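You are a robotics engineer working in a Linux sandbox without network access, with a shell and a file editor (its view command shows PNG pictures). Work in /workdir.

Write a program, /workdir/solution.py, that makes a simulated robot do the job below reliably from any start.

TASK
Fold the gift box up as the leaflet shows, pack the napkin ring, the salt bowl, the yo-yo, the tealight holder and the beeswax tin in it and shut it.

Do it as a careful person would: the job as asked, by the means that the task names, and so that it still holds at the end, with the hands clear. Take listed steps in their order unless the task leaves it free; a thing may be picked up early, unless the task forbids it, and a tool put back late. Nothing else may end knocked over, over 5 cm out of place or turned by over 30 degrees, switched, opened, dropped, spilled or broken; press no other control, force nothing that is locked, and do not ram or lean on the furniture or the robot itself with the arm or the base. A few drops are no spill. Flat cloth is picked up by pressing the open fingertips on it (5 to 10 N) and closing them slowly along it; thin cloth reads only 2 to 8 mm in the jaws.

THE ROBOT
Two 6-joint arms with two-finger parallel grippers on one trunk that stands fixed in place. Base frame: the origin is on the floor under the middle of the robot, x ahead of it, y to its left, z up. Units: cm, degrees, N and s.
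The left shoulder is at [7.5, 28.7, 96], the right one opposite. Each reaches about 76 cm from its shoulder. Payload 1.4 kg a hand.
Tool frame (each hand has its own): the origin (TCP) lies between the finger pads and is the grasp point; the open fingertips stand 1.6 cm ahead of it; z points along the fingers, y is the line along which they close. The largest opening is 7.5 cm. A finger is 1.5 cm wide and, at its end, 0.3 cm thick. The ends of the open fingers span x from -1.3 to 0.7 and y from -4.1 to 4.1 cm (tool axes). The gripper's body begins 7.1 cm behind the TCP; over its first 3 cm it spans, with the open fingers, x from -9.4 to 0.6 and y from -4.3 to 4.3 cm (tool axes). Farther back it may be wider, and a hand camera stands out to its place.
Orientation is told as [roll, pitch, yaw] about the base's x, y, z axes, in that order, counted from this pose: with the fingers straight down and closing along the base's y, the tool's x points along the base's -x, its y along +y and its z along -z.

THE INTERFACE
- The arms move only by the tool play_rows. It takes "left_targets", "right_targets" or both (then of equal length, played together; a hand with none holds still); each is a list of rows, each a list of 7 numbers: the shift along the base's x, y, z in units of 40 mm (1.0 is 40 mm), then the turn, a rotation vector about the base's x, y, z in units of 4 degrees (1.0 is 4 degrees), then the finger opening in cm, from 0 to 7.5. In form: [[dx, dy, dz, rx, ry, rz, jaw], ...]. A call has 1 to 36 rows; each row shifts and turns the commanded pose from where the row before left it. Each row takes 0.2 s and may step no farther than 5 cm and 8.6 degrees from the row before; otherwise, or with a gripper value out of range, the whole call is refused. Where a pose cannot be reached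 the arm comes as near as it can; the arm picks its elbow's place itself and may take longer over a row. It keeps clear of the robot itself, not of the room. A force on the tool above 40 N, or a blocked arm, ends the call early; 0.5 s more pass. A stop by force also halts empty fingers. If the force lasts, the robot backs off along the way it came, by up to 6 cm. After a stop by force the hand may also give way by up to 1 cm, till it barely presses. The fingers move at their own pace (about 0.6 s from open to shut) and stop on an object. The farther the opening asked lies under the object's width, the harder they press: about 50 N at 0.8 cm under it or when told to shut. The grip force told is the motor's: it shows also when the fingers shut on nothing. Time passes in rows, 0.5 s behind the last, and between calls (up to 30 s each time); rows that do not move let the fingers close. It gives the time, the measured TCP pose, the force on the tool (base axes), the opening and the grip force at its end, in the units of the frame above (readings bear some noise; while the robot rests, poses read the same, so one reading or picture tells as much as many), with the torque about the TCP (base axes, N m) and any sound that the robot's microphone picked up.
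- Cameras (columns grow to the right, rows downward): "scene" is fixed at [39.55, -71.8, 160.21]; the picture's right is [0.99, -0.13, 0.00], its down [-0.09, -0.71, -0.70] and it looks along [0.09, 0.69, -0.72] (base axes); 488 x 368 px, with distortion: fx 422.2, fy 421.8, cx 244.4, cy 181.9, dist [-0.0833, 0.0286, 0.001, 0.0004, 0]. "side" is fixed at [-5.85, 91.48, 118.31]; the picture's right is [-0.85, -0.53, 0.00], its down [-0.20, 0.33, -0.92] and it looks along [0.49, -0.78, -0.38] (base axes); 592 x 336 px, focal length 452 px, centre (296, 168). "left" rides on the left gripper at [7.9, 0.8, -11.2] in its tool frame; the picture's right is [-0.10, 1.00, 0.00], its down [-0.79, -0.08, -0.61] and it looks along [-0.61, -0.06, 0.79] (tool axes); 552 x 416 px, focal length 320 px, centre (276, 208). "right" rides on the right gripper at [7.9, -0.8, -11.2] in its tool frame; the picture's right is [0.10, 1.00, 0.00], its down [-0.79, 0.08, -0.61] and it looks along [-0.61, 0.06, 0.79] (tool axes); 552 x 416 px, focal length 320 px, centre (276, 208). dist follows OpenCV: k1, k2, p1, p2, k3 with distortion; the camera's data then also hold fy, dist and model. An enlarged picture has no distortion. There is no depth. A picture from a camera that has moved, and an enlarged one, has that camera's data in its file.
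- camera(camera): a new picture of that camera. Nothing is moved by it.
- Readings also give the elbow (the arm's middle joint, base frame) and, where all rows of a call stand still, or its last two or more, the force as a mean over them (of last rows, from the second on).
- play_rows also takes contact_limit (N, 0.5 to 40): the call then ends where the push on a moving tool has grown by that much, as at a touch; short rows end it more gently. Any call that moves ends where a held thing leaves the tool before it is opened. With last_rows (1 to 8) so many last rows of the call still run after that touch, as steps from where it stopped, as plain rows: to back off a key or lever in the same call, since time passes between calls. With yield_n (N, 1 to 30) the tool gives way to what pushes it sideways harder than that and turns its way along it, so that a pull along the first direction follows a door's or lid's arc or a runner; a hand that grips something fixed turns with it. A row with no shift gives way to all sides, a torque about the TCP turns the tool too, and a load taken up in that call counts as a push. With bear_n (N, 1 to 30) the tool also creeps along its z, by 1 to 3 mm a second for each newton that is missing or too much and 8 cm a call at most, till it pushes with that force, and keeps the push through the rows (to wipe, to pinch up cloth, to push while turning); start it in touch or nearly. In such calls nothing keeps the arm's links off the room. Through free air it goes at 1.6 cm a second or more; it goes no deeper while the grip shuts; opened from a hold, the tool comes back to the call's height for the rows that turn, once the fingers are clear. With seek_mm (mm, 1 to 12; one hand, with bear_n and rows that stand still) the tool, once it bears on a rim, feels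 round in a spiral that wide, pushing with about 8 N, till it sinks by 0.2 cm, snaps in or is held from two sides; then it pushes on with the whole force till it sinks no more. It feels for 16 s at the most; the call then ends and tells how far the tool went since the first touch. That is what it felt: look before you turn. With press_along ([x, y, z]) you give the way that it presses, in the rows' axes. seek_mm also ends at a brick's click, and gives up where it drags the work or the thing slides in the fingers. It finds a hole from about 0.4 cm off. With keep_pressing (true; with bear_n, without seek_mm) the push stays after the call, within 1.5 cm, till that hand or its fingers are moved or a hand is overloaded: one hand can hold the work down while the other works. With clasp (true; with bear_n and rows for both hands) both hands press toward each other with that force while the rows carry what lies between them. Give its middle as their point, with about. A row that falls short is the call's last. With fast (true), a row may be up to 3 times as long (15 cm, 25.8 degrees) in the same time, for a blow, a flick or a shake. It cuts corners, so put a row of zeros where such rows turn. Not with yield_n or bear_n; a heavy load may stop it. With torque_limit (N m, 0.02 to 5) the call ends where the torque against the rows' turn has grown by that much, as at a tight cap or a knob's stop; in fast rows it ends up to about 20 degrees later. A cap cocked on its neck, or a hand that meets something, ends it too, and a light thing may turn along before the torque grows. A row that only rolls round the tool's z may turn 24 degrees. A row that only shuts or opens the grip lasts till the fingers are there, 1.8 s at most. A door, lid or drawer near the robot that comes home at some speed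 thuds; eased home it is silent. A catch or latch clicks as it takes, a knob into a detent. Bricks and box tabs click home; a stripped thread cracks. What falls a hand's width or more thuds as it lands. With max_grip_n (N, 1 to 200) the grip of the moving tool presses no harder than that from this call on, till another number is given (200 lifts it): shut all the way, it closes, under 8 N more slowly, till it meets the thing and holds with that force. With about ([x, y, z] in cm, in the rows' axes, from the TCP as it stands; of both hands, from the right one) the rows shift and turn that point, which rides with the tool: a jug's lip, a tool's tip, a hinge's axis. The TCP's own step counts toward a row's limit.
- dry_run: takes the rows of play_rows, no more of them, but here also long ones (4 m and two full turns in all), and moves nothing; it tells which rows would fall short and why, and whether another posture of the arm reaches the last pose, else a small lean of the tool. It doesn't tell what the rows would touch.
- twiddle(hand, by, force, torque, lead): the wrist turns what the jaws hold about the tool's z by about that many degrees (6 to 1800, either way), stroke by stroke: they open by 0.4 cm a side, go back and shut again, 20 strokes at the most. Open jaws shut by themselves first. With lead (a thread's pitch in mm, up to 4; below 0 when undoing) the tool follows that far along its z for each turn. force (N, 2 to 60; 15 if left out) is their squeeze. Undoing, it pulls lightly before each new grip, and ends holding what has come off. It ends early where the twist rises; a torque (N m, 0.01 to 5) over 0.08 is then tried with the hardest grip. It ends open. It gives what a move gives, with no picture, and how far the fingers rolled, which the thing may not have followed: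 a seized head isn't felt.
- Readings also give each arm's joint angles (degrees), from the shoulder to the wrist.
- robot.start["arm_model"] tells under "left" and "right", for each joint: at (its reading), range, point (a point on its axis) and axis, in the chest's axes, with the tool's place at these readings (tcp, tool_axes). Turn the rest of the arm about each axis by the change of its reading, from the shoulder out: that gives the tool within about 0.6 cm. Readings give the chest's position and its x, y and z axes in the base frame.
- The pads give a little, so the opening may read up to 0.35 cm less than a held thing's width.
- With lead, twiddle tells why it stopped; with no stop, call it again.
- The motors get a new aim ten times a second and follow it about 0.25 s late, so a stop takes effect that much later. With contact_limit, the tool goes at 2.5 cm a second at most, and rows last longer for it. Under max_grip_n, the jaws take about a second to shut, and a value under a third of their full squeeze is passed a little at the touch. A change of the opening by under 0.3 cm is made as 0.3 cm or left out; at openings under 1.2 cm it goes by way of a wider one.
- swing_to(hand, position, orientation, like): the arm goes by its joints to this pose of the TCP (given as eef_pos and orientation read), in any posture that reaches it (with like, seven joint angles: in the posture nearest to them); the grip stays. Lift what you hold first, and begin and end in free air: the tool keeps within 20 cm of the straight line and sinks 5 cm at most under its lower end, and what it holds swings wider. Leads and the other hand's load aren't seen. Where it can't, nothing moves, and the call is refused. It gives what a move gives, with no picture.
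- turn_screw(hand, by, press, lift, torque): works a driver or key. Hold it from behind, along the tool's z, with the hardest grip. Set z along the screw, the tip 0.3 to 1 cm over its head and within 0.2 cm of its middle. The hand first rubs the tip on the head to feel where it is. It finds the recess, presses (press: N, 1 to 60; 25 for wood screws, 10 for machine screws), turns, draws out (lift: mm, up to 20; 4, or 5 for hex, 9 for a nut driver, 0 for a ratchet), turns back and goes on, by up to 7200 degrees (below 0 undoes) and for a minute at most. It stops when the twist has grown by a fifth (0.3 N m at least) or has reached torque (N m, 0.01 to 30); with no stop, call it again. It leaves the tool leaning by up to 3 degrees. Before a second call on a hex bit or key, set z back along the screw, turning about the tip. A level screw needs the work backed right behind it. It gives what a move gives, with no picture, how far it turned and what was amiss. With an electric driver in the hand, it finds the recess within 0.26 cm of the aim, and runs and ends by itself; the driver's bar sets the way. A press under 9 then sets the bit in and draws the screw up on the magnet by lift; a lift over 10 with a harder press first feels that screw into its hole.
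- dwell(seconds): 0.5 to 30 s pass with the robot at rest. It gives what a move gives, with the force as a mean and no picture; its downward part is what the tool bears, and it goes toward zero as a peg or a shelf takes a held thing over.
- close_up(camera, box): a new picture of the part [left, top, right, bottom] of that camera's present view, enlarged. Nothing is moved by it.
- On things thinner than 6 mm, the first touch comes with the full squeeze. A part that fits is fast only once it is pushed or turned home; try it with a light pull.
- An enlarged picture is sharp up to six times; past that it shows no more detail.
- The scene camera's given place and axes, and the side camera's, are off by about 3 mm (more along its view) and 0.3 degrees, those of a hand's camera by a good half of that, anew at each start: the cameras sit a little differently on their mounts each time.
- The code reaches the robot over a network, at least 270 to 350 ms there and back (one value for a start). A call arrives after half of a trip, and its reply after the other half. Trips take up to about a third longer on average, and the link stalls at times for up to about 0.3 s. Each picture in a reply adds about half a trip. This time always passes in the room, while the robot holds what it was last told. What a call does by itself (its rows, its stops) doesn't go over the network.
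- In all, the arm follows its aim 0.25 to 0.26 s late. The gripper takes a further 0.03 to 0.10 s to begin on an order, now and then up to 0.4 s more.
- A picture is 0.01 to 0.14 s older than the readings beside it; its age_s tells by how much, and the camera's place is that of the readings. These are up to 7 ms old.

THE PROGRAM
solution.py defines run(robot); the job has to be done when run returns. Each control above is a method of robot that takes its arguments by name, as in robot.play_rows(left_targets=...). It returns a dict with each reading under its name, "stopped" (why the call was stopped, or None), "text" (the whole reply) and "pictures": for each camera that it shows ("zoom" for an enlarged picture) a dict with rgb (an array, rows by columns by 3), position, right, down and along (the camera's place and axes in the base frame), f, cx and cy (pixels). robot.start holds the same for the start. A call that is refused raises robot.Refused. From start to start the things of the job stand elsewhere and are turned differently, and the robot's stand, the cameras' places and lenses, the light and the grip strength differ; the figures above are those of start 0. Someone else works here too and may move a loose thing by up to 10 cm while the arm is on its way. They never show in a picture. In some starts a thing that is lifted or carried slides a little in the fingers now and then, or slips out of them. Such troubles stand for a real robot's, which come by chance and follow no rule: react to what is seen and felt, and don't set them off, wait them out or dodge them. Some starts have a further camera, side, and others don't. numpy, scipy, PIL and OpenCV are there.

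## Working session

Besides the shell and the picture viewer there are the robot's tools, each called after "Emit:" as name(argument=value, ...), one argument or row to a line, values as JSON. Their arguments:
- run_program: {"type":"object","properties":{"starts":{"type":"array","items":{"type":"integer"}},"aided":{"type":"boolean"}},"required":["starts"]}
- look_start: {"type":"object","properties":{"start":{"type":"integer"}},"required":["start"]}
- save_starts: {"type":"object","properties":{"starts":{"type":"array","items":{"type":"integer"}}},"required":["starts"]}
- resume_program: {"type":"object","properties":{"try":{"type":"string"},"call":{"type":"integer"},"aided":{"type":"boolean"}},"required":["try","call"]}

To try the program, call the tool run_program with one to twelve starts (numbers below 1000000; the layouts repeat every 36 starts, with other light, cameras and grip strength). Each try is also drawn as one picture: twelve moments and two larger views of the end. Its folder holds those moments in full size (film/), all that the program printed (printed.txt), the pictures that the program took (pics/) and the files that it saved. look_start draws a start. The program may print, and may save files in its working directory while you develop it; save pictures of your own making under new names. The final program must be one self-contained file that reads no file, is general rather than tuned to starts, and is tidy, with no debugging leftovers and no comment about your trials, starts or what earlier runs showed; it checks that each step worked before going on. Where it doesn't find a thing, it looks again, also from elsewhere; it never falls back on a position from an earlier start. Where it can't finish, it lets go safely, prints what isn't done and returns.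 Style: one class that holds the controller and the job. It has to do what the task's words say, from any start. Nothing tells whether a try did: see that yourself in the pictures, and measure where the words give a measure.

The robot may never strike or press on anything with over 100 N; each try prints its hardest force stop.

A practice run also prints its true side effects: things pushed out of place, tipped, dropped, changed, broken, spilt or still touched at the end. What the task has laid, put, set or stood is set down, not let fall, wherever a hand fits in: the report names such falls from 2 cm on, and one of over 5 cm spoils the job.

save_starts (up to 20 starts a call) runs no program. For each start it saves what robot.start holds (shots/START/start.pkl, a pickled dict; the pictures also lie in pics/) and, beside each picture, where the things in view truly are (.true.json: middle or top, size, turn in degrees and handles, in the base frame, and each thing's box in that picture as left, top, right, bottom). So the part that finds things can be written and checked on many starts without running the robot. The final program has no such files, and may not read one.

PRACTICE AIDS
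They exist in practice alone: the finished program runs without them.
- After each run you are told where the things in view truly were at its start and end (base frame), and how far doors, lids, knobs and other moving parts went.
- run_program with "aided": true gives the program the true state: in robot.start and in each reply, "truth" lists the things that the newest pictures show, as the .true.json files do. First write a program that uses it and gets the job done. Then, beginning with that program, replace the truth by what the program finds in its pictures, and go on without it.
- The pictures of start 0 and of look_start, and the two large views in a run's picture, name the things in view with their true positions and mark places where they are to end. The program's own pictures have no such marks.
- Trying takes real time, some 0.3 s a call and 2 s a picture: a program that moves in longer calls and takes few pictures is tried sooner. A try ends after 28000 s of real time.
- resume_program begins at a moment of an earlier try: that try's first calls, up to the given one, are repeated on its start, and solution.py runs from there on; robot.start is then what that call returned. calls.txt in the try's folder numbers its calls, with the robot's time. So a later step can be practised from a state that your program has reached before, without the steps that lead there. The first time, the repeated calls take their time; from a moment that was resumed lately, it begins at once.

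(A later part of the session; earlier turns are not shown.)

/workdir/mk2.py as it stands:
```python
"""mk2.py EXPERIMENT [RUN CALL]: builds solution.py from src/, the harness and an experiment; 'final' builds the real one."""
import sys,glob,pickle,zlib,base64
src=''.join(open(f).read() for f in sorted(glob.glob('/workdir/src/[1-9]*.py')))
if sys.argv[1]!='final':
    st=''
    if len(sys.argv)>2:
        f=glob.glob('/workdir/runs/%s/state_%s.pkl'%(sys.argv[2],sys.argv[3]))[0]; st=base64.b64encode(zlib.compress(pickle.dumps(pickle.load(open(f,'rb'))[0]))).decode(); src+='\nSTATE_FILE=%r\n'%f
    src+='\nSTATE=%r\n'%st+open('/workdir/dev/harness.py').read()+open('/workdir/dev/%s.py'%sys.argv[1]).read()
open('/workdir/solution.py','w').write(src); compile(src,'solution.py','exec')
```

```bash
cd /workdir && cat /tmp/mock/out_0.txt | cut -c1-200 | tail; grep -vE "HIGH|look" /tmp/mock/0/log.txt | tail -50 | cut -c1-200; cat mock2.py | head -120; sed -n 175,310p src/4_seeing.py
```

```text
PRINT Trouble in packing the gifts: not found: yo-yo, tealight holder ['pack', 'find_gifts'] []
PRINT Trouble in packing the gifts: not found: yo-yo, tealight holder ['pack', 'find_gifts'] []
PRINT Trouble in packing the gifts: not found: yo-yo, tealight holder, salt bowl, beeswax tin ['pack', 'find_gifts'] []
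PRINT Trouble in packing the gifts: not found: yo-yo, tealight holder, salt bowl, beeswax tin ['pack', 'find_gifts'] []
GAVE UP packing the gifts
mock 0 calls 867 time 2243
stroke 1 left -1 0 46 11 0w7.5F1
stroke 1 left -1 0 46 11 0w7.5F1
slide_box 0/0w0.2F1
stroke -1 left 1 -3 30 18 0w7.5F1
stroke -1 left 1 0 38 11 0w7.5F1
stroke -1 left 1 3 38 11 0w7.5F1
== raising the sides call 209 t 487 cpu 18
slide_box 0/0w0.2F1
crease_side -1 0w7.0F1 0w0.2F1
== creasing the left side call 229 t 567 cpu 20
crease_side 1 0w4.0F1 0w4.0F1
== creasing the right side call 242 t 625 cpu 21
fold_ear 1 -1 -0/0w0.2F1 -0/0w0.2F1
== folding the right front ear call 256 t 681 cpu 22
fold_ear 1 1 ?/0w0.2F1 ?/0w0.2F1
== folding the right back ear call 269 t 738 cpu 23
fold_ear -1 -1 -0/0w0.2F1 -0/0w0.2F1
== folding the left front ear call 283 t 795 cpu 23
fold_ear -1 1 0/0w0.2F1 0/0w0.2F1
== folding the left back ear call 297 t 853 cpu 24
raise_front -0/-0/0w0.2F1 -0/-0/0w0.2F1 -0/-0/0w6.0F1
roll_front -0/-0/0w1.8F1 -0/-0/0w1.3F1 -0/-0/0w1.2F1 -0/-0/0w1.5F1
sink_tabs -0/-0/0w7.5F1 -0/-0/0w7.5F1 -0/-0/0w7.0F1 -0/-0/0w7.5F1
== folding the front wall call 332 t 985 cpu 27
fold_back -0w0.2F1 -0w0.2F1 -0w3.2F1
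== folding the back wall call 353 t 1051 cpu 29
fold_wing -1 ?w3.6F1 ?w1.1F1 ?w7.5F1
== folding the left wing call 402 t 1223 cpu 33
fold_wing 1 ?w3.6F1 ?w1.3F1 ?w7.5F1
== folding the right wing call 436 t 1334 cpu 36
fold_flap ?w0.2F1 ?w2.5F1
== folding the flap call 451 t 1381 cpu 38
crease_lid -0/?w0.2F1 -0/?w0.2F1
== creasing the lid call 460 t 1413 cpu 38
 packed True
 below 473 napk True dip80 off0.0 lat0.0
transfer right napkin ring 0.6 0 w4.5F1 w4.5F1 w4.5F1
 packed True napk(0.0,0.2)
 below 491 teal True dip80 off0.0 lat0.0
transfer right tealight holder 0.6 0 w5.4F1 w5.4F1 w5.4F1
 packed False napk(0.0,0.3)
PRINT Trouble in packing the gifts: not found: yo-yo, tealight holder ['pack', 'find_gifts'] []
 packed True napk(-0.0,0.2)
PRINT Trouble in packing the gifts: not found: yo-yo, tealight holder ['pack', 'find_gifts'] []
 packed True napk(-0.0,0.3)
PRINT Trouble in packing the gifts: not found: yo-yo, tealight holder, salt bowl, beeswax tin ['pack', 'find_gifts'] []
 packed True napk(0.0,0.2)
PRINT Trouble in packing the gifts: not found: yo-yo, tealight holder, salt bowl, beeswax tin ['pack', 'find_gifts'] []
GAVE UP packing the gifts
mock 0 calls 867 time 2243
"""Kinematic stand-in with flat-shaded pictures: mock2.py START"""
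import sys,os,json,glob,pickle,time
D='/tmp/mock/'+sys.argv[1]; os.makedirs(D,exist_ok=True); os.chdir(D); os.system('rm -f *.pkl')
exec(compile(open(os.environ.get('SRC','/workdir/solution.py')).read(),'/workdir/solution.py','exec'))
JOB=[]; _init=GiftBoxJob.__init__
def init(s,r): JOB[:]=[s]; _init(s,r)
GiftBoxJob.__init__=init
_stroke=GiftBoxJob.stroke
def stroke(s,g,*a,**k):
    _stroke(s,g,*a,**k); s.folds[FLANK[g]+' side']+=20; s.box=s.box@pose(p=(-g*0.7,0,0))
GiftBoxJob.stroke=stroke
ENDS={0:-46,1:-45.5,2:-35,3:-45.5,4:-36,5:-51,6:-51,7:-50.5,9:-46,11:-35.5,17:-51,18:-51,22:-46,23:-31,24:-46,26:-31,27:-36,29:-46,30:-45.5,31:-36,32:-31,33:-36.5,34:-35.5}
class Mock:
    class Refused(Exception): pass
    def __init__(s,n):
        s.start=pickle.load(open(f'/workdir/shots/{n}/start.pkl','rb')); d={t['name']:t for f in glob.glob(f'/workdir/shots/{n}/pics/*.true.json') for t in json.load(open(f))['things']}
        s.start['truth']=list(d.values()); s.box=boxpose(s.start['truth']); s.gifts={k:on_table(*d[k]['centre'][:2],d[k]['yaw']) for k in GIFTS}
        if 'STATE_FILE' in globals(): s.start.update(pickle.load(open(STATE_FILE,'rb'))[1])
        s.st=dict(s.start,text='',stopped=None); s.n=0; s.moved=False; s.end=ENDS.get(n,-41); s.edge=json.load(open('/workdir/dev/edges.json'))[n%36]; s.foot=float(os.environ.get('FOOT',max(54,s.box[0,3]+22,s.edge+37,*[M[0,3]+8 for M in s.gifts.values() if M[1,3]>-5])))
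    def out(s): s.n+=1; s.st['time_s']+=0.9; return dict(s.st)
    def get(s,h): return pose(Rotation.from_euler('xyz',s.st[h+'_orientation'],degrees=True).as_matrix()@FINGERS_DOWN,s.st[h+'_eef_pos'])
    def swing_to(s,hand,position,orientation,like=None): s.st[hand+'_eef_pos']=position; s.st[hand+'_orientation']=orientation; return s.out()
    def play_rows(s,**k):
        s.moved=True
        for h in HANDS:
            Ms=[]
            for r in k.get(h+'_targets',[]):
                r=np.array(r); assert norm(r[:3])<=1.25 and norm(r[3:6])<=2.15 and 0<=r[6]<=7.5,r
                M=s.get(h); s.st[h+'_eef_pos']=(M[:3,3]+r[:3]*4).tolist(); s.st[h+'_orientation']=Rotation.from_matrix(from_vector(r[3:6]*4)@M[:3,:3]@FINGERS_DOWN).as_euler('xyz',degrees=True).tolist()
                s.st[h+'_gripper_width']=max(.2,JOB[0].aim[h]['width']); s.st['heard']='click'; Ms.append(s.get(h)); s.st['time_s']+=0.2
            if Ms:
                q,m=joints(h,np.array(Ms)); g=JOB[0].clearance(h,q,s.st[h+'_gripper_width'],JOB[0].backdrop).min(0)
                if m.min()<-1 or (g<(1,-12,0.8,1.5)).any(): say('TIGHT',h,'joint %.1f'%m.min(),q[m.argmin()].round(),'body/table/leaflet/arm',g.round(1),[f.name for f in traceback.extract_stack()[3:-4]][-4:])
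        return s.out()
    def camera(s,camera):
        if camera not in HANDS or not s.moved and 'STATE_FILE' not in globals(): return s.out()
        j=JOB[0]; p=dict(s.start['pictures'][camera]); v=dict(rgb=p['rgb'],f=p['f'],centre=np.array((p['cx'],p['cy']))-.5,pose=true_camera(camera,joints(camera,s.get(camera))[0],j.error[camera] if j.bare is not None else USUAL_ERROR+ERROR_SPREAD*np.cos(np.arange(22)*2.1)))
        box,gifts=(j.box,j.gifts) if j.bare is not None else (s.box,s.gifts); tan=np.array(j.colours[camera][1] if camera in j.colours else (170,135,90.))
        im=np.zeros_like(p['rgb']); im[:]=j.colours[camera][0] if camera in j.colours else (70,65,62); im[draw(v,[apply(inv(v['pose']),[(x,y,74) for x in (s.foot,s.foot+20) for y in (y0,y0+5)]) for y0 in range(0,45,5) if apply(inv(v['pose']),(s.foot,y0,74))[2]>22])>0]=220
        u,w=np.meshgrid(np.arange(552),np.arange(416)); ray=np.stack([(u-v['centre'][0])/v['f'],(w-v['centre'][1])/v['f'],u*0+1],-1)@v['pose'][:3,:3].T; im[v['pose'][0,3]+ray[...,0]*(74-v['pose'][2,3])/np.minimum(ray[...,2],-.01)<s.edge]=(72,70,60); im[ground(v)[...,1]<s.end]=(72,70,60)
        im[draw_box(v,box@panel_poses(j.folds))>0]=tan
        for n,M in gifts.items(): t=GIFTS[n]['looks']; im[draw(v,[apply(inv(v['pose'])@M,GIFTS[n]['hull'])])>0]=np.minimum(255,np.array(j.colours[camera][0] if camera in j.colours else (70,65,62))*np.exp(np.array([t[0],0,-t[1]])+t[2]+.1+3*(n in j.gifts and j.inside(n))))
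        p['rgb']=im; return {**s.out(),'pictures':{camera:p}}
    def __getattr__(s,a): return lambda **k: s.out()
for n in sys.argv[1:]:
    m=Mock(int(n)); run(m); say('mock',n,'calls',m.n,'time',round(m.st['time_s']))
os.system('cut -c1-200 log.txt | grep -E "%s" | tail -%s'%(os.environ.get('G','.'),os.environ.get('N',25)))
            yield view
            clear = cv2.erode(view['clear'], np.ones((51, 51)), borderValue=0)
            seen = sample(clear, pixels(view, apply(inv(view['pose']), unseen[None])))[0] > 0.5
            unseen = unseen[~seen if seen.any() else ~patch]

    def identify(self, views, tolerance=3):
        """Picks the gifts that are not packed yet out of the views; tells whether all are there."""
        names, groups, sightings = [name for name in GIFTS if name not in self.packed], [], []
        for view in views:
            for xy, looks in spot_things(view, self.known_pixels(view)):
                group = next((g for g in groups if norm(g[0][0] - xy) < 3), None)
                if group is None:
                    groups.append(group := [])
                group.append((xy, looks, view))
        misfit = np.array([[np.percentile([unlikeness(g[1], name) for g in group], 30)
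                            for group in groups] for name in names])
        self.gifts = {name: place for name, place in self.gifts.items() if name in self.packed}
        for i, j in zip(*linear_sum_assignment(np.minimum(misfit, tolerance + 1) + [1 / len(g) for g in groups])):
            if misfit[i, j] < tolerance:
                xy, _, view = min(groups[j], key=lambda g: norm(g[2]['pose'][:2, 3] - g[0]))
                self.gifts[names[i]] = on_table(*xy)
                sightings.append((view, names[i], xy))
        for view, name, xy in sightings[::-1]:
            self.gifts[name] = self.locate(view, name, xy)
        return len(self.gifts) == len(GIFTS)

    def find_gifts(self):
        """Looks the table over, and then the box's floor, until all the gifts are found."""
        views = []
        for part in (('right', (20, 73), (-42, 15)), ('left', (18, 75), (-2, 50)),
                     ('right', (18, 71), (-52, 5))):
            for view in self.scan(*part):
                views.append(view)
                if self.identify(views):
                    return
        self.find_inside([name for name in GIFTS if name not in self.gifts])
        if len(self.gifts) < len(GIFTS) and not self.identify(views, 4.5):
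            raise RuntimeError('not found: ' + ', '.join(set(GIFTS) - set(self.gifts)))

    def find_inside(self, names):
        """Measures the box's place, looks for these gifts on its floor, and forgets those that aren't there."""
        self.park('left')
        self.move('right', Key(width=0, squeeze=0))
        for _ in range(2):
            was, view = self.box, self.view_of('right', apply(self.box, turned((4, 0), (9, 0), (13, WALL))))
            if not self.believe(self.measure(view, was, {}), 0.8):
                self.look('right')
            if norm((self.box - was)[:3, 3]) < 3:
                break
        for name in names:
            outside = name in self.gifts and not self.inside(name)
            self.gifts[name] = fit_rim(view, self.box, name, self.gifts)
            if outside or self.gifts[name] is None:
                del self.gifts[name]

    def in_box(self, name):
        """A gift's place in the box's frame."""
        return (inv(self.box) @ self.gifts[name])[:2, 3]

    def inside(self, name):
        return abs(self.in_box(name)).max() < 8

    def survey(self):
        """Finds the gifts, the bare table, and the leaflet and the wall behind the work."""
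        views = [*self.scan('right', (20, 73), (-42, 15)), *self.scan('left', (46, 75), (14, 59))]
        self.end = table_edge(views, map(self.box_pixels, views), 1, -58, -27)
        if not self.identify(views):
            self.find_gifts()
        plans = [from_above(view, not_table(view) * ~self.box_pixels(view)) for view in views]
        seen = sum(shown for _, shown in plans)
        taken = sum(things * shown for things, shown in plans) > 0.6 * seen
        for place in self.gifts.values():
            taken[norm(GRID - place[:2, 3]) < 5.5] = False
        self.bare = (seen > 0) & ~taken & (GRID > (self.edge, self.end)).all(-1)
        behind = ndimage.binary_opening(ndimage.binary_closing(taken, iterations=2), iterations=3)
        behind = behind & (GRID[..., 0] > 42) | (GRID[..., 0] > 90)
        foot = [GRID[np.argmax(behind[:, j]), j] for j in range(0, GRID.shape[1], 4)]
        self.backdrop = np.array([(x + 0.3 * up, y, TABLE + up)
                                  for x, y in foot if -30 < y < 64 for up in range(0, 31, 3)])

    def look(self, hand, free=(), of=('floor', 'left side', 'right side', 'front', 'back'),
             toward=(0, 0, -1), distance=36):
        """Measures the box's place, and the free folds within their ranges, with one hand's camera."""
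        shown = np.isin(CORNER_PANEL, [INDEX[name] for name in (*of, *free)])
        points = apply(self.box @ panel_poses(self.folds)[CORNER_PANEL], CORNERS)[shown][::2]
        fits = []
        for attempt, enough in enumerate((0.8, 0.7, 0.6)):
            view = self.view_of(hand, points, self.box[:3, :3] @ toward, distance + 7 * attempt)
            fits.append(self.measure(view, self.box, free))
            if fits[-1].share < 0.8 and self.level():
                elsewhere = search_box([view], self.folds, yaw_of(self.box) + np.arange(-39, 40, 3))
                fits.append(self.measure(view, elsewhere, free))
            if self.believe(max(fits, key=lambda fit: fit.share), enough):
                return
        raise RuntimeError("the box doesn't look as it should")

    def look_among(self, hand, shapes, toward=(0, 0.1, -1)):
        """Finds out which of these sets of folds the box has, and measures its place."""
        view = self.view_of(hand, apply(self.box, turned((15, 0), (10, 8))), self.box[:3, :3] @ toward, 38)
        self.folds.update(max(shapes, key=lambda s: fit_box([view], self.box, {**self.folds, **s}, ON_TABLE).cover))
        if not self.believe(self.measure(view, self.box, {}), 0.8):
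            self.look(hand)

    def level(self):
        return self.box[2, 2] > cos(3)

    def measure(self, view, box, free):
        """Fits the box to a view, leaving out the gifts, and freeing the folds that seem amiss."""
        gifts = [apply(inv(view['pose']) @ place, turned((3.6, 0), (3.6, 2.4))) for place in self.gifts.values()]
        view = {**view, 'clear': view['clear'] * (draw(view, gifts) == 0)}
        spread = ON_TABLE if self.level() else (2, 2, 1.5, 5, 5, 6)
        fit = fit_box([view], box, self.folds, spread, free)
        doubted = {name: (0, 100) for name in fit.amiss if name in self.folds and 'ear' not in name}
        if doubted:
            other = fit_box([view], fit.box, self.folds, spread, {**dict(free), **doubted})
            fit = other if other.share > fit.share + 0.05 else fit
        return fit

    def believe(self, fit, enough):
        """Takes a fit over if enough of its outline matches; tells whether it does."""
        if fit.share > enough:
            box = on_table(*fit.box[:2, 3], yaw_of(fit.box)) if self.level() else fit.box
            self.gifts.update({name: box @ inv(self.box) @ self.gifts[name] for name in self.packed})
            self.frame = self.box = box
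            self.folds.update(fit.folds)
        return fit.share > enough
```

```bash
cd /workdir && python3 mk2.py g2 && diff -r src_b src
```

```text
diff -r src_b/3_control.py src/3_control.py
24a25
>         self.random = np.random.default_rng(0)
243d243
<         random = np.random.default_rng(0)
246c246
<             guess = (start + goal) / 2 + random.normal(size=6) * min(10 + i, 50)
---
>             guess = (start + goal) / 2 + self.random.normal(size=6) * min(10 + i, 50)
diff -r src_b/4_seeing.py src/4_seeing.py
49,50c49
<         random = np.random.default_rng(1)
<         count, middle = 5000, points.mean(0)
---
>         random, count, middle = self.random, 5000, points.mean(0)
59c58,59
<             kept = kept[(gaps > (3, 7, 3, 4)).all(1)]
---
>             slack = self.motor_angles(hand, tool(hand, q[kept]))[1]
>             kept = kept[(gaps > (3, 7, 3, 4)).all(1) & (slack > 4)]
diff -r src_b/8_job.py src/8_job.py
6,7c6,7
<         yield 'finding the blank', 2, self.calibrate
<         yield 'finding the gifts', 2, self.survey
---
>         yield 'finding the blank', 3, self.calibrate
>         yield 'finding the gifts', 3, self.survey
```

Emit:
run_program(
  starts=[3033,2051,2024,1027,1018,3042,3045,1012],
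  aided=true,
)

```text
start 3033: the program ran to its end; ended at 2069 s after 644 calls; force stops 2, the hardest at 41 N; side effects: none; picture: runs/124_start3033/film.png
truly, at the start (base frame, cm): gift box middle [45.7, 17.9, 74.1], turned -1.0 degrees; napkin ring middle [33.2, -23.1, 75.2], turned -70.0 degrees; gift box inside top [45.7, 18.0, 74.3], turned -1.0 degrees; salt bowl middle [62.1, -20.8, 75.2], turned -47.0 degrees; yo-yo middle [37.2, -13.1, 75.2], turned 24.0 degrees; tealight holder middle [41.7, -26.9, 75.2], turned -87.0 degrees; beeswax tin middle [52.0, -17.2, 75.0], turned -64.0 degrees; gift box left front ear middle [33.9, 5.8, 74.1], turned to -0.0 degrees (shut 90.0, open 0.0); gift box left side middle [34.1, 18.0, 74.1], turned to 0.0 degrees (shut 90.0, open 0.0); gift box front wall middle [45.5, 5.7, 74.1], turned to -0.0 degrees (shut 90.0, open 0.0); gift box wall top middle [45.5, 3.0, 74.1], turned to -0.0 degrees (shut 90.0, open 0.0); gift box inner wall middle [45.4, 0.2, 74.1], turned to 0.0 degrees (shut 90.0, open 0.0); gift box left back ear middle [34.3, 30.1, 74.1], turned to 0.0 degrees (shut 90.0, open 0.0); gift box back wall middle [45.9, 30.0, 74.1], turned to -0.0 degrees (shut 90.0, open 0.0); gift box right front ear middle [57.1, 5.5, 74.1], turned to -0.0 degrees (shut 90.0, open 0.0); gift box right side middle [57.3, 17.7, 74.1], turned to 0.0 degrees (shut 90.0, open 0.0)
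truly, at the end (base frame, cm): gift box middle [38.9, 0.7, 74.1], turned 13.0 degrees; napkin ring middle [38.7, 0.8, 75.5], turned -74.0 degrees; gift box inside top [38.9, 0.9, 74.3], turned 13.0 degrees; salt bowl middle [35.3, -5.0, 75.5], turned 43.0 degrees; yo-yo middle [42.3, 6.2, 75.5], turned 36.0 degrees; tealight holder middle [33.2, 3.9, 75.5], turned -77.0 degrees; beeswax tin middle [44.2, -2.4, 75.3], turned -50.0 degrees; gift box left front ear middle [35.0, -9.8, 76.6], turned to 89.6 degrees (shut 90.0, open 0.0); gift box wall top middle [41.0, -8.4, 79.1], turned to 87.2 degrees (shut 90.0, open 0.0); gift box left lid wing middle [30.4, -0.9, 77.2], turned to 93.3 degrees (shut 90.0, open 0.0); gift box left side middle [30.0, -1.4, 76.6], turned to 90.2 degrees (shut 90.0, open 0.0); gift box lid flap middle [40.8, -7.6, 77.1], turned to 87.4 degrees (shut 90.0, open 0.0); gift box front wall middle [41.1, -8.7, 76.6], turned to 89.4 degrees (shut 90.0, open 0.0); gift box inner wall middle [40.9, -8.0, 76.7], turned to 91.9 degrees (shut 90.0, open 0.0); gift box lid middle [38.7, 1.4, 79.1], turned to 92.2 degrees (shut 90.0, open 0.0); gift box right front ear middle [47.1, -7.0, 76.6], turned to 89.6 degrees (shut 90.0, open 0.0)
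truly, parts that move: gift box left front ear turns from 90 (shut) to 0 (open) degrees: -0 at the start, -14.4 to 154.2 on the way, 89.6 at the end; gift box left side turns from 90 (shut) to 0 (open) degrees: 0 at the start, 0 to 141.5 on the way, 90.2 at the end; gift box front wall turns from 90 (shut) to 0 (open) degrees: -0 at the start, -0 to 90.9 on the way, 89.4 at the end; gift box wall top turns from 90 (shut) to 0 (open) degrees: -0 at the start, -0 to 97.5 on the way, 87.2 at the end; gift box inner wall turns from 90 (shut) to 0 (open) degrees: 0 at the start, 0 to 110.2 on the way, 91.9 at the end; gift box left back ear turns from 90 (shut) to 0 (open) degrees: 0 at the start, -14.4 to 153.2 on the way, 89.9 at the end; gift box back wall turns from 90 (shut) to 0 (open) degrees: -0 at the start, -0.1 to 90.6 on the way, 87.5 at the end; gift box right front ear turns from 90 (shut) to 0 (open) degrees: -0 at the start, -2.9 to 156.9 on the way, 89.6 at the end

start 2051: the program ran to its end; ended at 2609 s after 817 calls; force stops 0; side effects: none; picture: runs/124_start2051/film.png
truly, at the start (base frame, cm): gift box middle [48.8, 17.7, 74.1], turned -8.0 degrees; napkin ring middle [57.2, -14.3, 75.2], turned 142.0 degrees; gift box inside top [48.8, 17.8, 74.3], turned -8.0 degrees; salt bowl middle [46.1, -35.7, 75.2], turned 146.0 degrees; yo-yo middle [48.2, -17.6, 75.2], turned -100.0 degrees; tealight holder middle [51.5, -27.1, 75.2], turned -179.0 degrees; beeswax tin middle [66.3, -29.6, 75.0], turned 6.0 degrees; gift box left front ear middle [35.7, 7.1, 74.1], turned to -0.0 degrees (shut 90.0, open 0.0); gift box left side middle [37.3, 19.2, 74.1], turned to 0.0 degrees (shut 90.0, open 0.0); gift box wall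 top middle [46.8, 2.9, 74.1], turned to -0.0 degrees (shut 90.0, open 0.0); gift box front wall middle [47.2, 5.7, 74.1], turned to -0.0 degrees (shut 90.0, open 0.0); gift box inner wall middle [46.4, 0.2, 74.1], turned to 0.0 degrees (shut 90.0, open 0.0); gift box left back ear middle [39.0, 31.2, 74.1], turned to 0.0 degrees (shut 90.0, open 0.0); gift box right front ear middle [58.7, 4.0, 74.1], turned to -0.0 degrees (shut 90.0, open 0.0); gift box back wall middle [50.5, 29.7, 74.1], turned to -0.0 degrees (shut 90.0, open 0.0); gift box right side middle [60.3, 16.1, 74.1], turned to 0.0 degrees (shut 90.0, open 0.0)
truly, at the end (base frame, cm): gift box middle [45.7, 1.0, 74.1], turned 14.0 degrees; napkin ring middle [45.6, 1.3, 75.5], turned 171.0 degrees; gift box inside top [45.6, 1.2, 74.3], turned 14.0 degrees; salt bowl middle [42.6, -4.1, 75.5], turned -170.0 degrees; yo-yo middle [48.7, 6.3, 75.5], turned -86.0 degrees; tealight holder middle [39.7, 4.2, 75.5], turned -166.0 degrees; beeswax tin middle [50.8, -1.7, 75.3], turned 20.0 degrees; gift box left lid wing middle [37.3, -0.6, 77.2], turned to 95.2 degrees (shut 90.0, open 0.0); gift box left side middle [36.8, -1.1, 76.6], turned to 90.0 degrees (shut 90.0, open 0.0); gift box lid middle [45.5, 1.7, 79.1], turned to 91.9 degrees (shut 90.0, open 0.0); gift box left front ear middle [41.8, -9.5, 76.6], turned to 89.6 degrees (shut 90.0, open 0.0); gift box wall top middle [47.9, -8.0, 79.1], turned to 86.2 degrees (shut 90.0, open 0.0); gift box left back ear middle [37.2, 8.6, 76.6], turned to 89.4 degrees (shut 90.0, open 0.0); gift box lid flap middle [47.7, -7.2, 77.2], turned to 87.6 degrees (shut 90.0, open 0.0); gift box inner wall middle [47.8, -7.7, 76.7], turned to 92.9 degrees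 (shut 90.0, open 0.0); gift box front wall middle [48.0, -8.4, 76.6], turned to 89.4 degrees (shut 90.0, open 0.0)
truly, parts that move: gift box left front ear turns from 90 (shut) to 0 (open) degrees: -0 at the start, -12.1 to 148 on the way, 89.6 at the end; gift box left side turns from 90 (shut) to 0 (open) degrees: 0 at the start, 0 to 140.4 on the way, 90 at the end; gift box wall top turns from 90 (shut) to 0 (open) degrees: -0 at the start, -0 to 98 on the way, 86.2 at the end; gift box front wall turns from 90 (shut) to 0 (open) degrees: -0 at the start, -0 to 90.6 on the way, 89.4 at the end; gift box inner wall turns from 90 (shut) to 0 (open) degrees: 0 at the start, 0 to 109.2 on the way, 92.9 at the end; gift box left back ear turns from 90 (shut) to 0 (open) degrees: 0 at the start, -12.1 to 150.5 on the way, 89.4 at the end; gift box right front ear turns from 90 (shut) to 0 (open) degrees: -0 at the start, -7.3 to 152 on the way, 89.6 at the end; gift box back wall turns from 90 (shut) to 0 (open) degrees: -0 at the start, -0.1 to 91.3 on the way, 87.4 at the end

start 2024: the program ran to its end; ended at 1932 s after 626 calls; force stops 1, the hardest at 40 N; side effects: none; picture: runs/124_start2024/film.png
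truly, at the start (base frame, cm): gift box middle [32.2, 19.5, 74.1], turned -23.0 degrees; napkin ring middle [24.9, -5.5, 75.2], turned 85.0 degrees; gift box inside top [32.2, 19.7, 74.3], turned -23.0 degrees; salt bowl middle [46.3, -17.5, 75.2], turned 118.0 degrees; yo-yo middle [22.2, -25.1, 75.2], turned 98.0 degrees; tealight holder middle [30.7, -21.7, 75.2], turned 23.0 degrees; beeswax tin middle [40.8, -6.9, 75.0], turned 109.0 degrees; gift box front wall middle [27.4, 8.4, 74.1], turned to -0.0 degrees (shut 90.0, open 0.0); gift box wall top middle [26.3, 5.8, 74.1], turned to -0.0 degrees (shut 90.0, open 0.0); gift box inner wall middle [25.2, 3.3, 74.1], turned to 0.0 degrees (shut 90.0, open 0.0); gift box right side middle [42.9, 15.0, 74.1], turned to 0.0 degrees (shut 90.0, open 0.0); gift box right front ear middle [38.0, 3.7, 74.1], turned to -0.0 degrees (shut 90.0, open 0.0); gift box left side middle [21.5, 24.1, 74.1], turned to 0.0 degrees (shut 90.0, open 0.0); gift box left front ear middle [16.7, 12.9, 74.1], turned to -0.0 degrees (shut 90.0, open 0.0); gift box back wall middle [36.9, 30.7, 74.1], turned to -0.0 degrees (shut 90.0, open 0.0); gift box right back ear middle [47.6, 26.1, 74.1], turned to 0.0 degrees (shut 90.0, open 0.0)
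truly, at the end (base frame, cm): gift box middle [40.7, -0.2, 74.1], turned 14.0 degrees; napkin ring middle [40.3, 0.1, 75.5], turned 85.0 degrees; gift box inside top [40.6, 0.0, 74.3], turned 14.0 degrees; salt bowl middle [37.2, -5.2, 75.5], turned 147.0 degrees; yo-yo middle [43.6, 5.2, 75.5], turned 67.0 degrees; tealight holder middle [34.8, 2.9, 75.5], turned 105.0 degrees; beeswax tin middle [46.0, -3.2, 75.3], turned 108.0 degrees; gift box left front ear middle [36.9, -10.7, 76.6], turned to 89.6 degrees (shut 90.0, open 0.0); gift box left side middle [31.8, -2.4, 76.6], turned to 90.1 degrees (shut 90.0, open 0.0); gift box left lid wing middle [32.4, -1.8, 77.1], turned to 97.0 degrees (shut 90.0, open 0.0); gift box wall top middle [42.9, -9.2, 79.1], turned to 86.4 degrees (shut 90.0, open 0.0); gift box lid flap middle [42.7, -8.4, 77.1], turned to 87.2 degrees (shut 90.0, open 0.0); gift box front wall middle [43.0, -9.6, 76.6], turned to 89.4 degrees (shut 90.0, open 0.0); gift box inner wall middle [42.8, -8.9, 76.7], turned to 92.7 degrees (shut 90.0, open 0.0); gift box lid middle [40.5, 0.5, 79.1], turned to 92.5 degrees (shut 90.0, open 0.0); gift box left back ear middle [32.2, 7.4, 76.6], turned to 89.4 degrees (shut 90.0, open 0.0)
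truly, parts that move: gift box front wall turns from 90 (shut) to 0 (open) degrees: -0 at the start, -0 to 90.7 on the way, 89.4 at the end; gift box wall top turns from 90 (shut) to 0 (open) degrees: -0 at the start, -0 to 98.2 on the way, 86.4 at the end; gift box inner wall turns from 90 (shut) to 0 (open) degrees: 0 at the start, 0 to 111.2 on the way, 92.7 at the end; gift box right side turns from 90 (shut) to 0 (open) degrees: 0 at the start, 0 to 137 on the way, 89.6 at the end; gift box right front ear turns from 90 (shut) to 0 (open) degrees: -0 at the start, -5.3 to 154.6 on the way, 89.6 at the end; gift box left side turns from 90 (shut) to 0 (open) degrees: 0 at the start, 0 to 141.9 on the way, 90.1 at the end; gift box left front ear turns from 90 (shut) to 0 (open) degrees: -0 at the start, -15.9 to 149.6 on the way, 89.6 at the end; gift box back wall turns from 90 (shut) to 0 (open) degrees: -0 at the start, -0.2 to 90.7 on the way, 87.5 at the end

start 1027: the program ran to its end; ended at 2079 s after 647 calls; force stops 3, the hardest at 40 N; side effects: none; picture: runs/124_start1027/film.png
truly, at the start (base frame, cm): gift box middle [48.4, 23.6, 74.1], turned 17.0 degrees; napkin ring middle [46.9, -31.4, 75.2], turned -113.0 degrees; gift box inside top [48.3, 23.8, 74.3], turned 17.0 degrees; salt bowl middle [40.4, -15.1, 75.2], turned 125.0 degrees; yo-yo middle [65.1, -9.0, 75.2], turned -150.0 degrees; tealight holder middle [38.6, -4.7, 75.2], turned -144.0 degrees; beeswax tin middle [60.9, -17.6, 75.0], turned -103.0 degrees; gift box left side middle [37.3, 20.2, 74.1], turned to 0.0 degrees (shut 90.0, open 0.0); gift box left front ear middle [41.0, 8.5, 74.1], turned to -0.0 degrees (shut 90.0, open 0.0);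 gift box left back ear middle [33.7, 31.7, 74.1], turned to 0.0 degrees (shut 90.0, open 0.0); gift box front wall middle [52.0, 12.1, 74.1], turned to -0.0 degrees (shut 90.0, open 0.0); gift box wall top middle [52.8, 9.4, 74.1], turned to -0.0 degrees (shut 90.0, open 0.0); gift box inner wall middle [53.7, 6.8, 74.1], turned to 0.0 degrees (shut 90.0, open 0.0); gift box back wall middle [44.8, 35.2, 74.1], turned to -0.0 degrees (shut 90.0, open 0.0); gift box left lid wing middle [31.1, 43.4, 74.1], turned to 0.0 degrees (shut 90.0, open 0.0); gift box right side middle [59.5, 27.1, 74.1], turned to 0.0 degrees (shut 90.0, open 0.0)
truly, at the end (base frame, cm): gift box middle [40.9, -0.1, 74.1], turned 13.0 degrees; napkin ring middle [40.9, -0.1, 75.5], turned -70.0 degrees; gift box inside top [40.9, 0.0, 74.3], turned 13.0 degrees; salt bowl middle [37.9, -5.1, 75.5], turned 136.0 degrees; yo-yo middle [44.4, 5.3, 75.5], turned -136.0 degrees; tealight holder middle [35.4, 3.1, 75.5], turned -167.0 degrees; beeswax tin middle [46.7, -3.5, 75.3], turned -105.0 degrees; gift box left lid wing middle [32.6, -1.7, 77.2], turned to 96.8 degrees (shut 90.0, open 0.0); gift box left side middle [32.0, -2.2, 76.6], turned to 90.1 degrees (shut 90.0, open 0.0); gift box left front ear middle [37.0, -10.6, 76.6], turned to 89.6 degrees (shut 90.0, open 0.0); gift box lid middle [40.8, 0.6, 79.1], turned to 92.1 degrees (shut 90.0, open 0.0); gift box wall top middle [43.1, -9.2, 79.1], turned to 87.0 degrees (shut 90.0, open 0.0); gift box left back ear middle [32.6, 7.5, 76.6], turned to 89.4 degrees (shut 90.0, open 0.0); gift box lid flap middle [42.9, -8.4, 77.2], turned to 87.5 degrees (shut 90.0, open 0.0); gift box inner wall middle [43.0, -8.9, 76.7], turned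 to 92.2 degrees (shut 90.0, open 0.0); gift box front wall middle [43.1, -9.6, 76.6], turned to 89.4 degrees (shut 90.0, open 0.0)
truly, parts that move: gift box left side turns from 90 (shut) to 0 (open) degrees: 0 at the start, 0 to 140.8 on the way, 90.1 at the end; gift box left front ear turns from 90 (shut) to 0 (open) degrees: -0 at the start, -13 to 147.9 on the way, 89.6 at the end; gift box left back ear turns from 90 (shut) to 0 (open) degrees: 0 at the start, -13 to 150.3 on the way, 89.4 at the end; gift box front wall turns from 90 (shut) to 0 (open) degrees: -0 at the start, -0 to 90.6 on the way, 89.4 at the end; gift box wall top turns from 90 (shut) to 0 (open) degrees: -0 at the start, -0 to 98.3 on the way, 87 at the end; gift box inner wall turns from 90 (shut) to 0 (open) degrees: 0 at the start, 0 to 110.4 on the way, 92.2 at the end; gift box back wall turns from 90 (shut) to 0 (open) degrees: -0 at the start, -0.2 to 90.5 on the way, 87.4 at the end; gift box left lid wing turns from 90 (shut) to 0 (open) degrees: 0 at the start, 0 to 163.1 on the way, 96.8 at the end

start 1018: the program ran to its end; ended at 1962 s after 630 calls; force stops 5, the hardest at 40 N; side effects: none; picture: runs/124_start1018/film.png
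truly, at the start (base frame, cm): gift box middle [49.7, 26.7, 74.1], turned 26.0 degrees; napkin ring middle [43.1, -9.9, 75.2], turned -11.0 degrees; gift box inside top [49.7, 26.8, 74.3], turned 26.0 degrees; salt bowl middle [40.6, -28.8, 75.2], turned -160.0 degrees; yo-yo middle [34.5, -13.5, 75.2], turned -157.0 degrees; tealight holder middle [49.1, -18.9, 75.2], turned 77.0 degrees; beeswax tin middle [67.3, -8.6, 75.0], turned -110.0 degrees; gift box left side middle [39.3, 21.6, 74.1], turned to 0.0 degrees (shut 90.0, open 0.0); gift box left front ear middle [44.6, 10.6, 74.1], turned to -0.0 degrees (shut 90.0, open 0.0); gift box left back ear middle [34.1, 32.5, 74.1], turned to 0.0 degrees (shut 90.0, open 0.0); gift box front wall middle [55.0, 15.8, 74.1], turned to -0.0 degrees (shut 90.0, open 0.0); gift box wall top middle [56.2, 13.2, 74.1], turned to -0.0 degrees (shut 90.0, open 0.0); gift box inner wall middle [57.4, 10.8, 74.1], turned to 0.0 degrees (shut 90.0, open 0.0); gift box back wall middle [44.5, 37.6, 74.1], turned to -0.0 degrees (shut 90.0, open 0.0); wax pot middle [37.0, -86.0, 76.0], turned -90.0 degrees; gift box left lid wing middle [29.7, 43.7, 74.1], turned to 0.0 degrees (shut 90.0, open 0.0)
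truly, at the end (base frame, cm): gift box middle [40.9, 0.3, 74.1], turned 13.0 degrees; napkin ring middle [40.5, 0.8, 75.5], turned 1.0 degrees; gift box inside top [40.9, 0.5, 74.3], turned 13.0 degrees; salt bowl middle [37.5, -4.4, 75.5], turned -117.0 degrees; yo-yo middle [44.3, 5.8, 75.5], turned -144.0 degrees; tealight holder middle [35.2, 3.9, 75.5], turned 103.0 degrees; beeswax tin middle [46.1, -2.4, 75.3], turned -97.0 degrees; gift box left lid wing middle [32.6, -1.3, 77.2], turned to 97.0 degrees (shut 90.0, open 0.0); gift box left side middle [32.0, -1.8, 76.6], turned to 90.2 degrees (shut 90.0, open 0.0); gift box lid middle [40.8, 1.0, 79.1], turned to 92.1 degrees (shut 90.0, open 0.0); gift box left front ear middle [37.1, -10.2, 76.6], turned to 89.6 degrees (shut 90.0, open 0.0); gift box wall top middle [43.1, -8.8, 79.1], turned to 86.2 degrees (shut 90.0, open 0.0); gift box lid flap middle [42.9, -8.0, 77.2], turned to 87.5 degrees (shut 90.0, open 0.0); gift box inner wall middle [43.0, -8.4, 76.7], turned to 93.0 degrees (shut 90.0, open 0.0); gift box front wall middle [43.2, -9.1, 76.6], turned to 89.4 degrees (shut 90.0, open 0.0); gift box left back ear middle [32.6, 7.9, 76.6], turned to 89.4 degrees (shut 90.0, open 0.0)
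truly, parts that move: gift box left side turns from 90 (shut) to 0 (open) degrees: 0 at the start, 0 to 140.6 on the way, 90.2 at the end; gift box left front ear turns from 90 (shut) to 0 (open) degrees: -0 at the start, -12.5 to 148.9 on the way, 89.6 at the end; gift box left back ear turns from 90 (shut) to 0 (open) degrees: 0 at the start, -12.5 to 152.2 on the way, 89.4 at the end; gift box front wall turns from 90 (shut) to 0 (open) degrees: -0 at the start, -0 to 90.6 on the way, 89.4 at the end; gift box wall top turns from 90 (shut) to 0 (open) degrees: -0 at the start, -0.1 to 98.4 on the way, 86.2 at the end; gift box inner wall turns from 90 (shut) to 0 (open) degrees: 0 at the start, 0 to 110.1 on the way, 93 at the end; gift box back wall turns from 90 (shut) to 0 (open) degrees: -0 at the start, -0.3 to 91.3 on the way, 87.4 at the end; gift box left lid wing turns from 90 (shut) to 0 (open) degrees: 0 at the start, -0.1 to 164.8 on the way, 97 at the end

start 3042: the program ran to its end; ended at 1988 s after 620 calls; force stops 2, the hardest at 40 N; side effects: none; picture: runs/124_start3042/film.png
truly, at the start (base frame, cm): gift box middle [45.3, 13.0, 74.1], turned 29.0 degrees; napkin ring middle [28.5, -24.5, 75.2], turned -109.0 degrees; gift box inside top [45.2, 13.1, 74.3], turned 29.0 degrees; salt bowl middle [59.3, -20.6, 75.2], turned 168.0 degrees; yo-yo middle [35.0, -14.3, 75.2], turned 120.0 degrees; tealight holder middle [49.4, -33.3, 75.2], turned 11.0 degrees; beeswax tin middle [36.8, -28.0, 75.0], turned -48.0 degrees; gift box left side middle [35.2, 7.3, 74.1], turned to 0.0 degrees (shut 90.0, open 0.0); gift box left back ear middle [29.3, 17.9, 74.1], turned to 0.0 degrees (shut 90.0, open 0.0);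 gift box left front ear middle [41.2, -3.4, 74.1], turned to -0.0 degrees (shut 90.0, open 0.0); gift box back wall middle [39.4, 23.6, 74.1], turned to -0.0 degrees (shut 90.0, open 0.0); gift box front wall middle [51.2, 2.4, 74.1], turned to -0.0 degrees (shut 90.0, open 0.0); gift box left lid wing middle [24.3, 28.8, 74.1], turned to 0.0 degrees (shut 90.0, open 0.0); gift box wall top middle [52.6, 0.0, 74.1], turned to -0.0 degrees (shut 90.0, open 0.0); gift box inner wall middle [53.9, -2.4, 74.1], turned to 0.0 degrees (shut 90.0, open 0.0); gift box lid middle [33.8, 33.7, 74.1], turned to 0.0 degrees (shut 90.0, open 0.0)
truly, at the end (base frame, cm): gift box middle [40.5, -0.4, 74.1], turned 15.0 degrees; napkin ring middle [40.7, 0.0, 75.5], turned -96.0 degrees; gift box inside top [40.4, -0.2, 74.3], turned 15.0 degrees; salt bowl middle [36.9, -5.6, 75.5], turned -167.0 degrees; yo-yo middle [43.4, 5.2, 75.5], turned 135.0 degrees; tealight holder middle [34.6, 2.8, 75.5], turned 105.0 degrees; beeswax tin middle [45.6, -3.1, 75.3], turned -18.0 degrees; gift box left lid wing middle [32.2, -2.1, 77.1], turned to 98.8 degrees (shut 90.0, open 0.0); gift box wall top middle [42.8, -9.4, 79.1], turned to 87.0 degrees (shut 90.0, open 0.0); gift box lid middle [40.3, 0.3, 79.0], turned to 92.6 degrees (shut 90.0, open 0.0); gift box left side middle [31.7, -2.7, 76.6], turned to 91.2 degrees (shut 90.0, open 0.0); gift box left front ear middle [36.9, -11.0, 76.5], turned to 89.6 degrees (shut 90.0, open 0.0); gift box lid flap middle [42.6, -8.6, 77.0], turned to 87.1 degrees (shut 90.0, open 0.0); gift box inner wall middle [42.7, -9.0, 76.7], turned to 92.1 degrees (shut 90.0, open 0.0); gift box front wall middle [42.9, -9.7, 76.6], turned to 89.4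 degrees (shut 90.0, open 0.0); gift box left back ear middle [32.0, 7.1, 76.5], turned to 89.5 degrees (shut 90.0, open 0.0)
truly, parts that move: gift box left side turns from 90 (shut) to 0 (open) degrees: 0 at the start, 0 to 140.4 on the way, 91.2 at the end; gift box left back ear turns from 90 (shut) to 0 (open) degrees: 0 at the start, -12.3 to 152.5 on the way, 89.5 at the end; gift box left front ear turns from 90 (shut) to 0 (open) degrees: -0 at the start, -12.3 to 152 on the way, 89.6 at the end; gift box back wall turns from 90 (shut) to 0 (open) degrees: -0 at the start, -0.2 to 90 on the way, 87.5 at the end; gift box front wall turns from 90 (shut) to 0 (open) degrees: -0 at the start, -0 to 90.8 on the way, 89.4 at the end; gift box left lid wing turns from 90 (shut) to 0 (open) degrees: 0 at the start, 0 to 166.1 on the way, 98.8 at the end; gift box wall top turns from 90 (shut) to 0 (open) degrees: -0 at the start, -0 to 97.9 on the way, 87 at the end; gift box inner wall turns from 90 (shut) to 0 (open) degrees: 0 at the start, 0 to 110.3 on the way, 92.1 at the end

start 3045: the program ran to its end; ended at 2093 s after 637 calls; force stops 2, the hardest at 40 N; side effects: none; picture: runs/124_start3045/film.png
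truly, at the start (base frame, cm): gift box middle [48.9, 20.9, 74.1], turned 6.0 degrees; napkin ring middle [43.7, -16.4, 75.2], turned -13.0 degrees; gift box inside top [48.9, 21.1, 74.3], turned 6.0 degrees; salt bowl middle [35.1, -3.2, 75.2], turned -103.0 degrees; yo-yo middle [35.6, -25.8, 75.2], turned -103.0 degrees; tealight holder middle [59.1, -14.3, 75.2], turned 176.0 degrees; beeswax tin middle [56.0, -28.2, 75.0], turned -56.0 degrees; gift box left front ear middle [38.6, 7.5, 74.1], turned to -0.0 degrees (shut 90.0, open 0.0); gift box left side middle [37.3, 19.7, 74.1], turned to 0.0 degrees (shut 90.0, open 0.0); gift box front wall middle [50.1, 8.8, 74.1], turned to -0.0 degrees (shut 90.0, open 0.0); gift box wall top middle [50.4, 6.0, 74.1], turned to -0.0 degrees (shut 90.0, open 0.0); gift box inner wall middle [50.7, 3.3, 74.1], turned to 0.0 degrees (shut 90.0, open 0.0); gift box left back ear middle [36.1, 31.7, 74.1], turned to 0.0 degrees (shut 90.0, open 0.0); gift box back wall middle [47.6, 32.9, 74.1], turned to -0.0 degrees (shut 90.0, open 0.0); gift box right front ear middle [61.7, 9.9, 74.1], turned to -0.0 degrees (shut 90.0, open 0.0); gift box right side middle [60.4, 22.1, 74.1], turned to 0.0 degrees (shut 90.0, open 0.0)
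truly, at the end (base frame, cm): gift box middle [40.0, 0.1, 74.1], turned 14.0 degrees; napkin ring middle [40.0, 0.6, 75.5], turned 16.0 degrees; gift box inside top [40.0, 0.3, 74.3], turned 14.0 degrees; salt bowl middle [36.6, -4.6, 75.5], turned -104.0 degrees; yo-yo middle [43.4, 5.8, 75.5], turned -74.0 degrees; tealight holder middle [34.3, 3.5, 75.5], turned -166.0 degrees; beeswax tin middle [45.3, -2.8, 75.3], turned -26.0 degrees; gift box left front ear middle [36.2, -10.4, 76.6], turned to 89.6 degrees (shut 90.0, open 0.0); gift box wall top middle [42.2, -8.9, 79.1], turned to 84.9 degrees (shut 90.0, open 0.0); gift box left lid wing middle [31.8, -1.5, 77.2], turned to 100.1 degrees (shut 90.0, open 0.0); gift box left side middle [31.1, -2.0, 76.6], turned to 89.6 degrees (shut 90.0, open 0.0); gift box lid flap middle [42.0, -8.1, 77.1], turned to 87.4 degrees (shut 90.0, open 0.0); gift box front wall middle [42.3, -9.3, 76.6], turned to 89.4 degrees (shut 90.0, open 0.0); gift box inner wall middle [42.2, -8.6, 76.7], turned to 94.2 degrees (shut 90.0, open 0.0); gift box lid middle [39.9, 0.8, 79.1], turned to 92.3 degrees (shut 90.0, open 0.0); gift box right front ear middle [48.3, -7.5, 76.6], turned to 89.6 degrees (shut 90.0, open 0.0)
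truly, parts that move: gift box left front ear turns from 90 (shut) to 0 (open) degrees: -0 at the start, -12.2 to 148.5 on the way, 89.6 at the end; gift box left side turns from 90 (shut) to 0 (open) degrees: 0 at the start, 0 to 140.4 on the way, 89.6 at the end; gift box front wall turns from 90 (shut) to 0 (open) degrees: -0 at the start, -0 to 90.8 on the way, 89.4 at the end; gift box wall top turns from 90 (shut) to 0 (open) degrees: -0 at the start, -0 to 96.9 on the way, 84.9 at the end; gift box inner wall turns from 90 (shut) to 0 (open) degrees: 0 at the start, 0 to 111.1 on the way, 94.2 at the end; gift box left back ear turns from 90 (shut) to 0 (open) degrees: 0 at the start, -12.1 to 158 on the way, 90.2 at the end; gift box back wall turns from 90 (shut) to 0 (open) degrees: -0 at the start, -0.2 to 91.4 on the way, 87.5 at the end; gift box right front ear turns from 90 (shut) to 0 (open) degrees: -0 at the start, -4.5 to 163.2 on the way, 89.6 at the end

start 1012: the program ran to its end; ended at 1943 s after 636 calls; force stops 2, the hardest at 40 N; side effects: none; picture: runs/124_start1012/film.png
truly, at the start (base frame, cm): gift box middle [45.1, 27.0, 74.1], turned 13.0 degrees; napkin ring middle [50.0, -2.7, 75.2], turned 127.0 degrees; gift box inside top [45.0, 27.2, 74.3], turned 13.0 degrees; salt bowl middle [36.0, -9.5, 75.2], turned 111.0 degrees; yo-yo middle [40.6, -22.9, 75.2], turned -79.0 degrees; tealight holder middle [62.9, -13.1, 75.2], turned 92.0 degrees; beeswax tin middle [62.5, 0.8, 75.0], turned -33.0 degrees; gift box left side middle [33.7, 24.4, 74.1], turned to 0.0 degrees (shut 90.0, open 0.0); gift box left front ear middle [36.5, 12.5, 74.1], turned to -0.0 degrees (shut 90.0, open 0.0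); gift box left back ear middle [31.1, 36.2, 74.1], turned to 0.0 degrees (shut 90.0, open 0.0); gift box front wall middle [47.8, 15.2, 74.1], turned to -0.0 degrees (shut 90.0, open 0.0); gift box back wall middle [42.4, 38.8, 74.1], turned to -0.0 degrees (shut 90.0, open 0.0); gift box wall top middle [48.4, 12.5, 74.1], turned to -0.0 degrees (shut 90.0, open 0.0); gift box inner wall middle [49.0, 9.8, 74.1], turned to 0.0 degrees (shut 90.0, open 0.0); gift box right side middle [56.4, 29.6, 74.1], turned to 0.0 degrees (shut 90.0, open 0.0); gift box right front ear middle [59.1, 17.7, 74.1], turned to -0.0 degrees (shut 90.0, open 0.0)
truly, at the end (base frame, cm): gift box middle [40.2, -0.3, 74.1], turned 14.0 degrees; napkin ring middle [40.4, -0.1, 75.5], turned 142.0 degrees; gift box inside top [40.1, -0.1, 74.3], turned 14.0 degrees; salt bowl middle [37.1, -5.1, 75.5], turned 127.0 degrees; yo-yo middle [43.6, 5.5, 75.5], turned -50.0 degrees; tealight holder middle [34.7, 3.0, 75.5], turned 104.0 degrees; beeswax tin middle [45.5, -2.8, 75.3], turned -18.0 degrees; gift box left front ear middle [36.5, -10.8, 76.6], turned to 89.6 degrees (shut 90.0, open 0.0); gift box wall top middle [42.5, -9.3, 79.1], turned to 86.3 degrees (shut 90.0, open 0.0); gift box lid flap middle [42.3, -8.5, 77.2], turned to 87.4 degrees (shut 90.0, open 0.0); gift box front wall middle [42.6, -9.6, 76.6], turned to 89.4 degrees (shut 90.0, open 0.0); gift box inner wall middle [42.4, -9.0, 76.7], turned to 92.8 degrees (shut 90.0, open 0.0); gift box left lid wing middle [31.9, -2.0, 77.2], turned to 97.2 degrees (shut 90.0, open 0.0); gift box left side middle [31.3, -2.5, 76.6], turned to 90.8 degrees (shut 90.0, open 0.0); gift box lid middle [40.0, 0.4, 79.1], turned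 to 92.1 degrees (shut 90.0, open 0.0); gift box right front ear middle [48.5, -7.8, 76.6], turned to 89.6 degrees (shut 90.0, open 0.0)
truly, parts that move: gift box left side turns from 90 (shut) to 0 (open) degrees: 0 at the start, 0 to 140.7 on the way, 90.8 at the end; gift box left front ear turns from 90 (shut) to 0 (open) degrees: -0 at the start, -12.9 to 152.2 on the way, 89.6 at the end; gift box left back ear turns from 90 (shut) to 0 (open) degrees: 0 at the start, -12.9 to 156.9 on the way, 89.5 at the end; gift box front wall turns from 90 (shut) to 0 (open) degrees: -0 at the start, -0 to 90.6 on the way, 89.4 at the end; gift box back wall turns from 90 (shut) to 0 (open) degrees: -0 at the start, -0.2 to 91.3 on the way, 87.4 at the end; gift box wall top turns from 90 (shut) to 0 (open) degrees: -0 at the start, -0 to 98.5 on the way, 86.3 at the end; gift box inner wall turns from 90 (shut) to 0 (open) degrees: 0 at the start, 0 to 111.3 on the way, 92.8 at the end; gift box right side turns from 90 (shut) to 0 (open) degrees: 0 at the start, 0 to 136.8 on the way, 89.6 at the end
```

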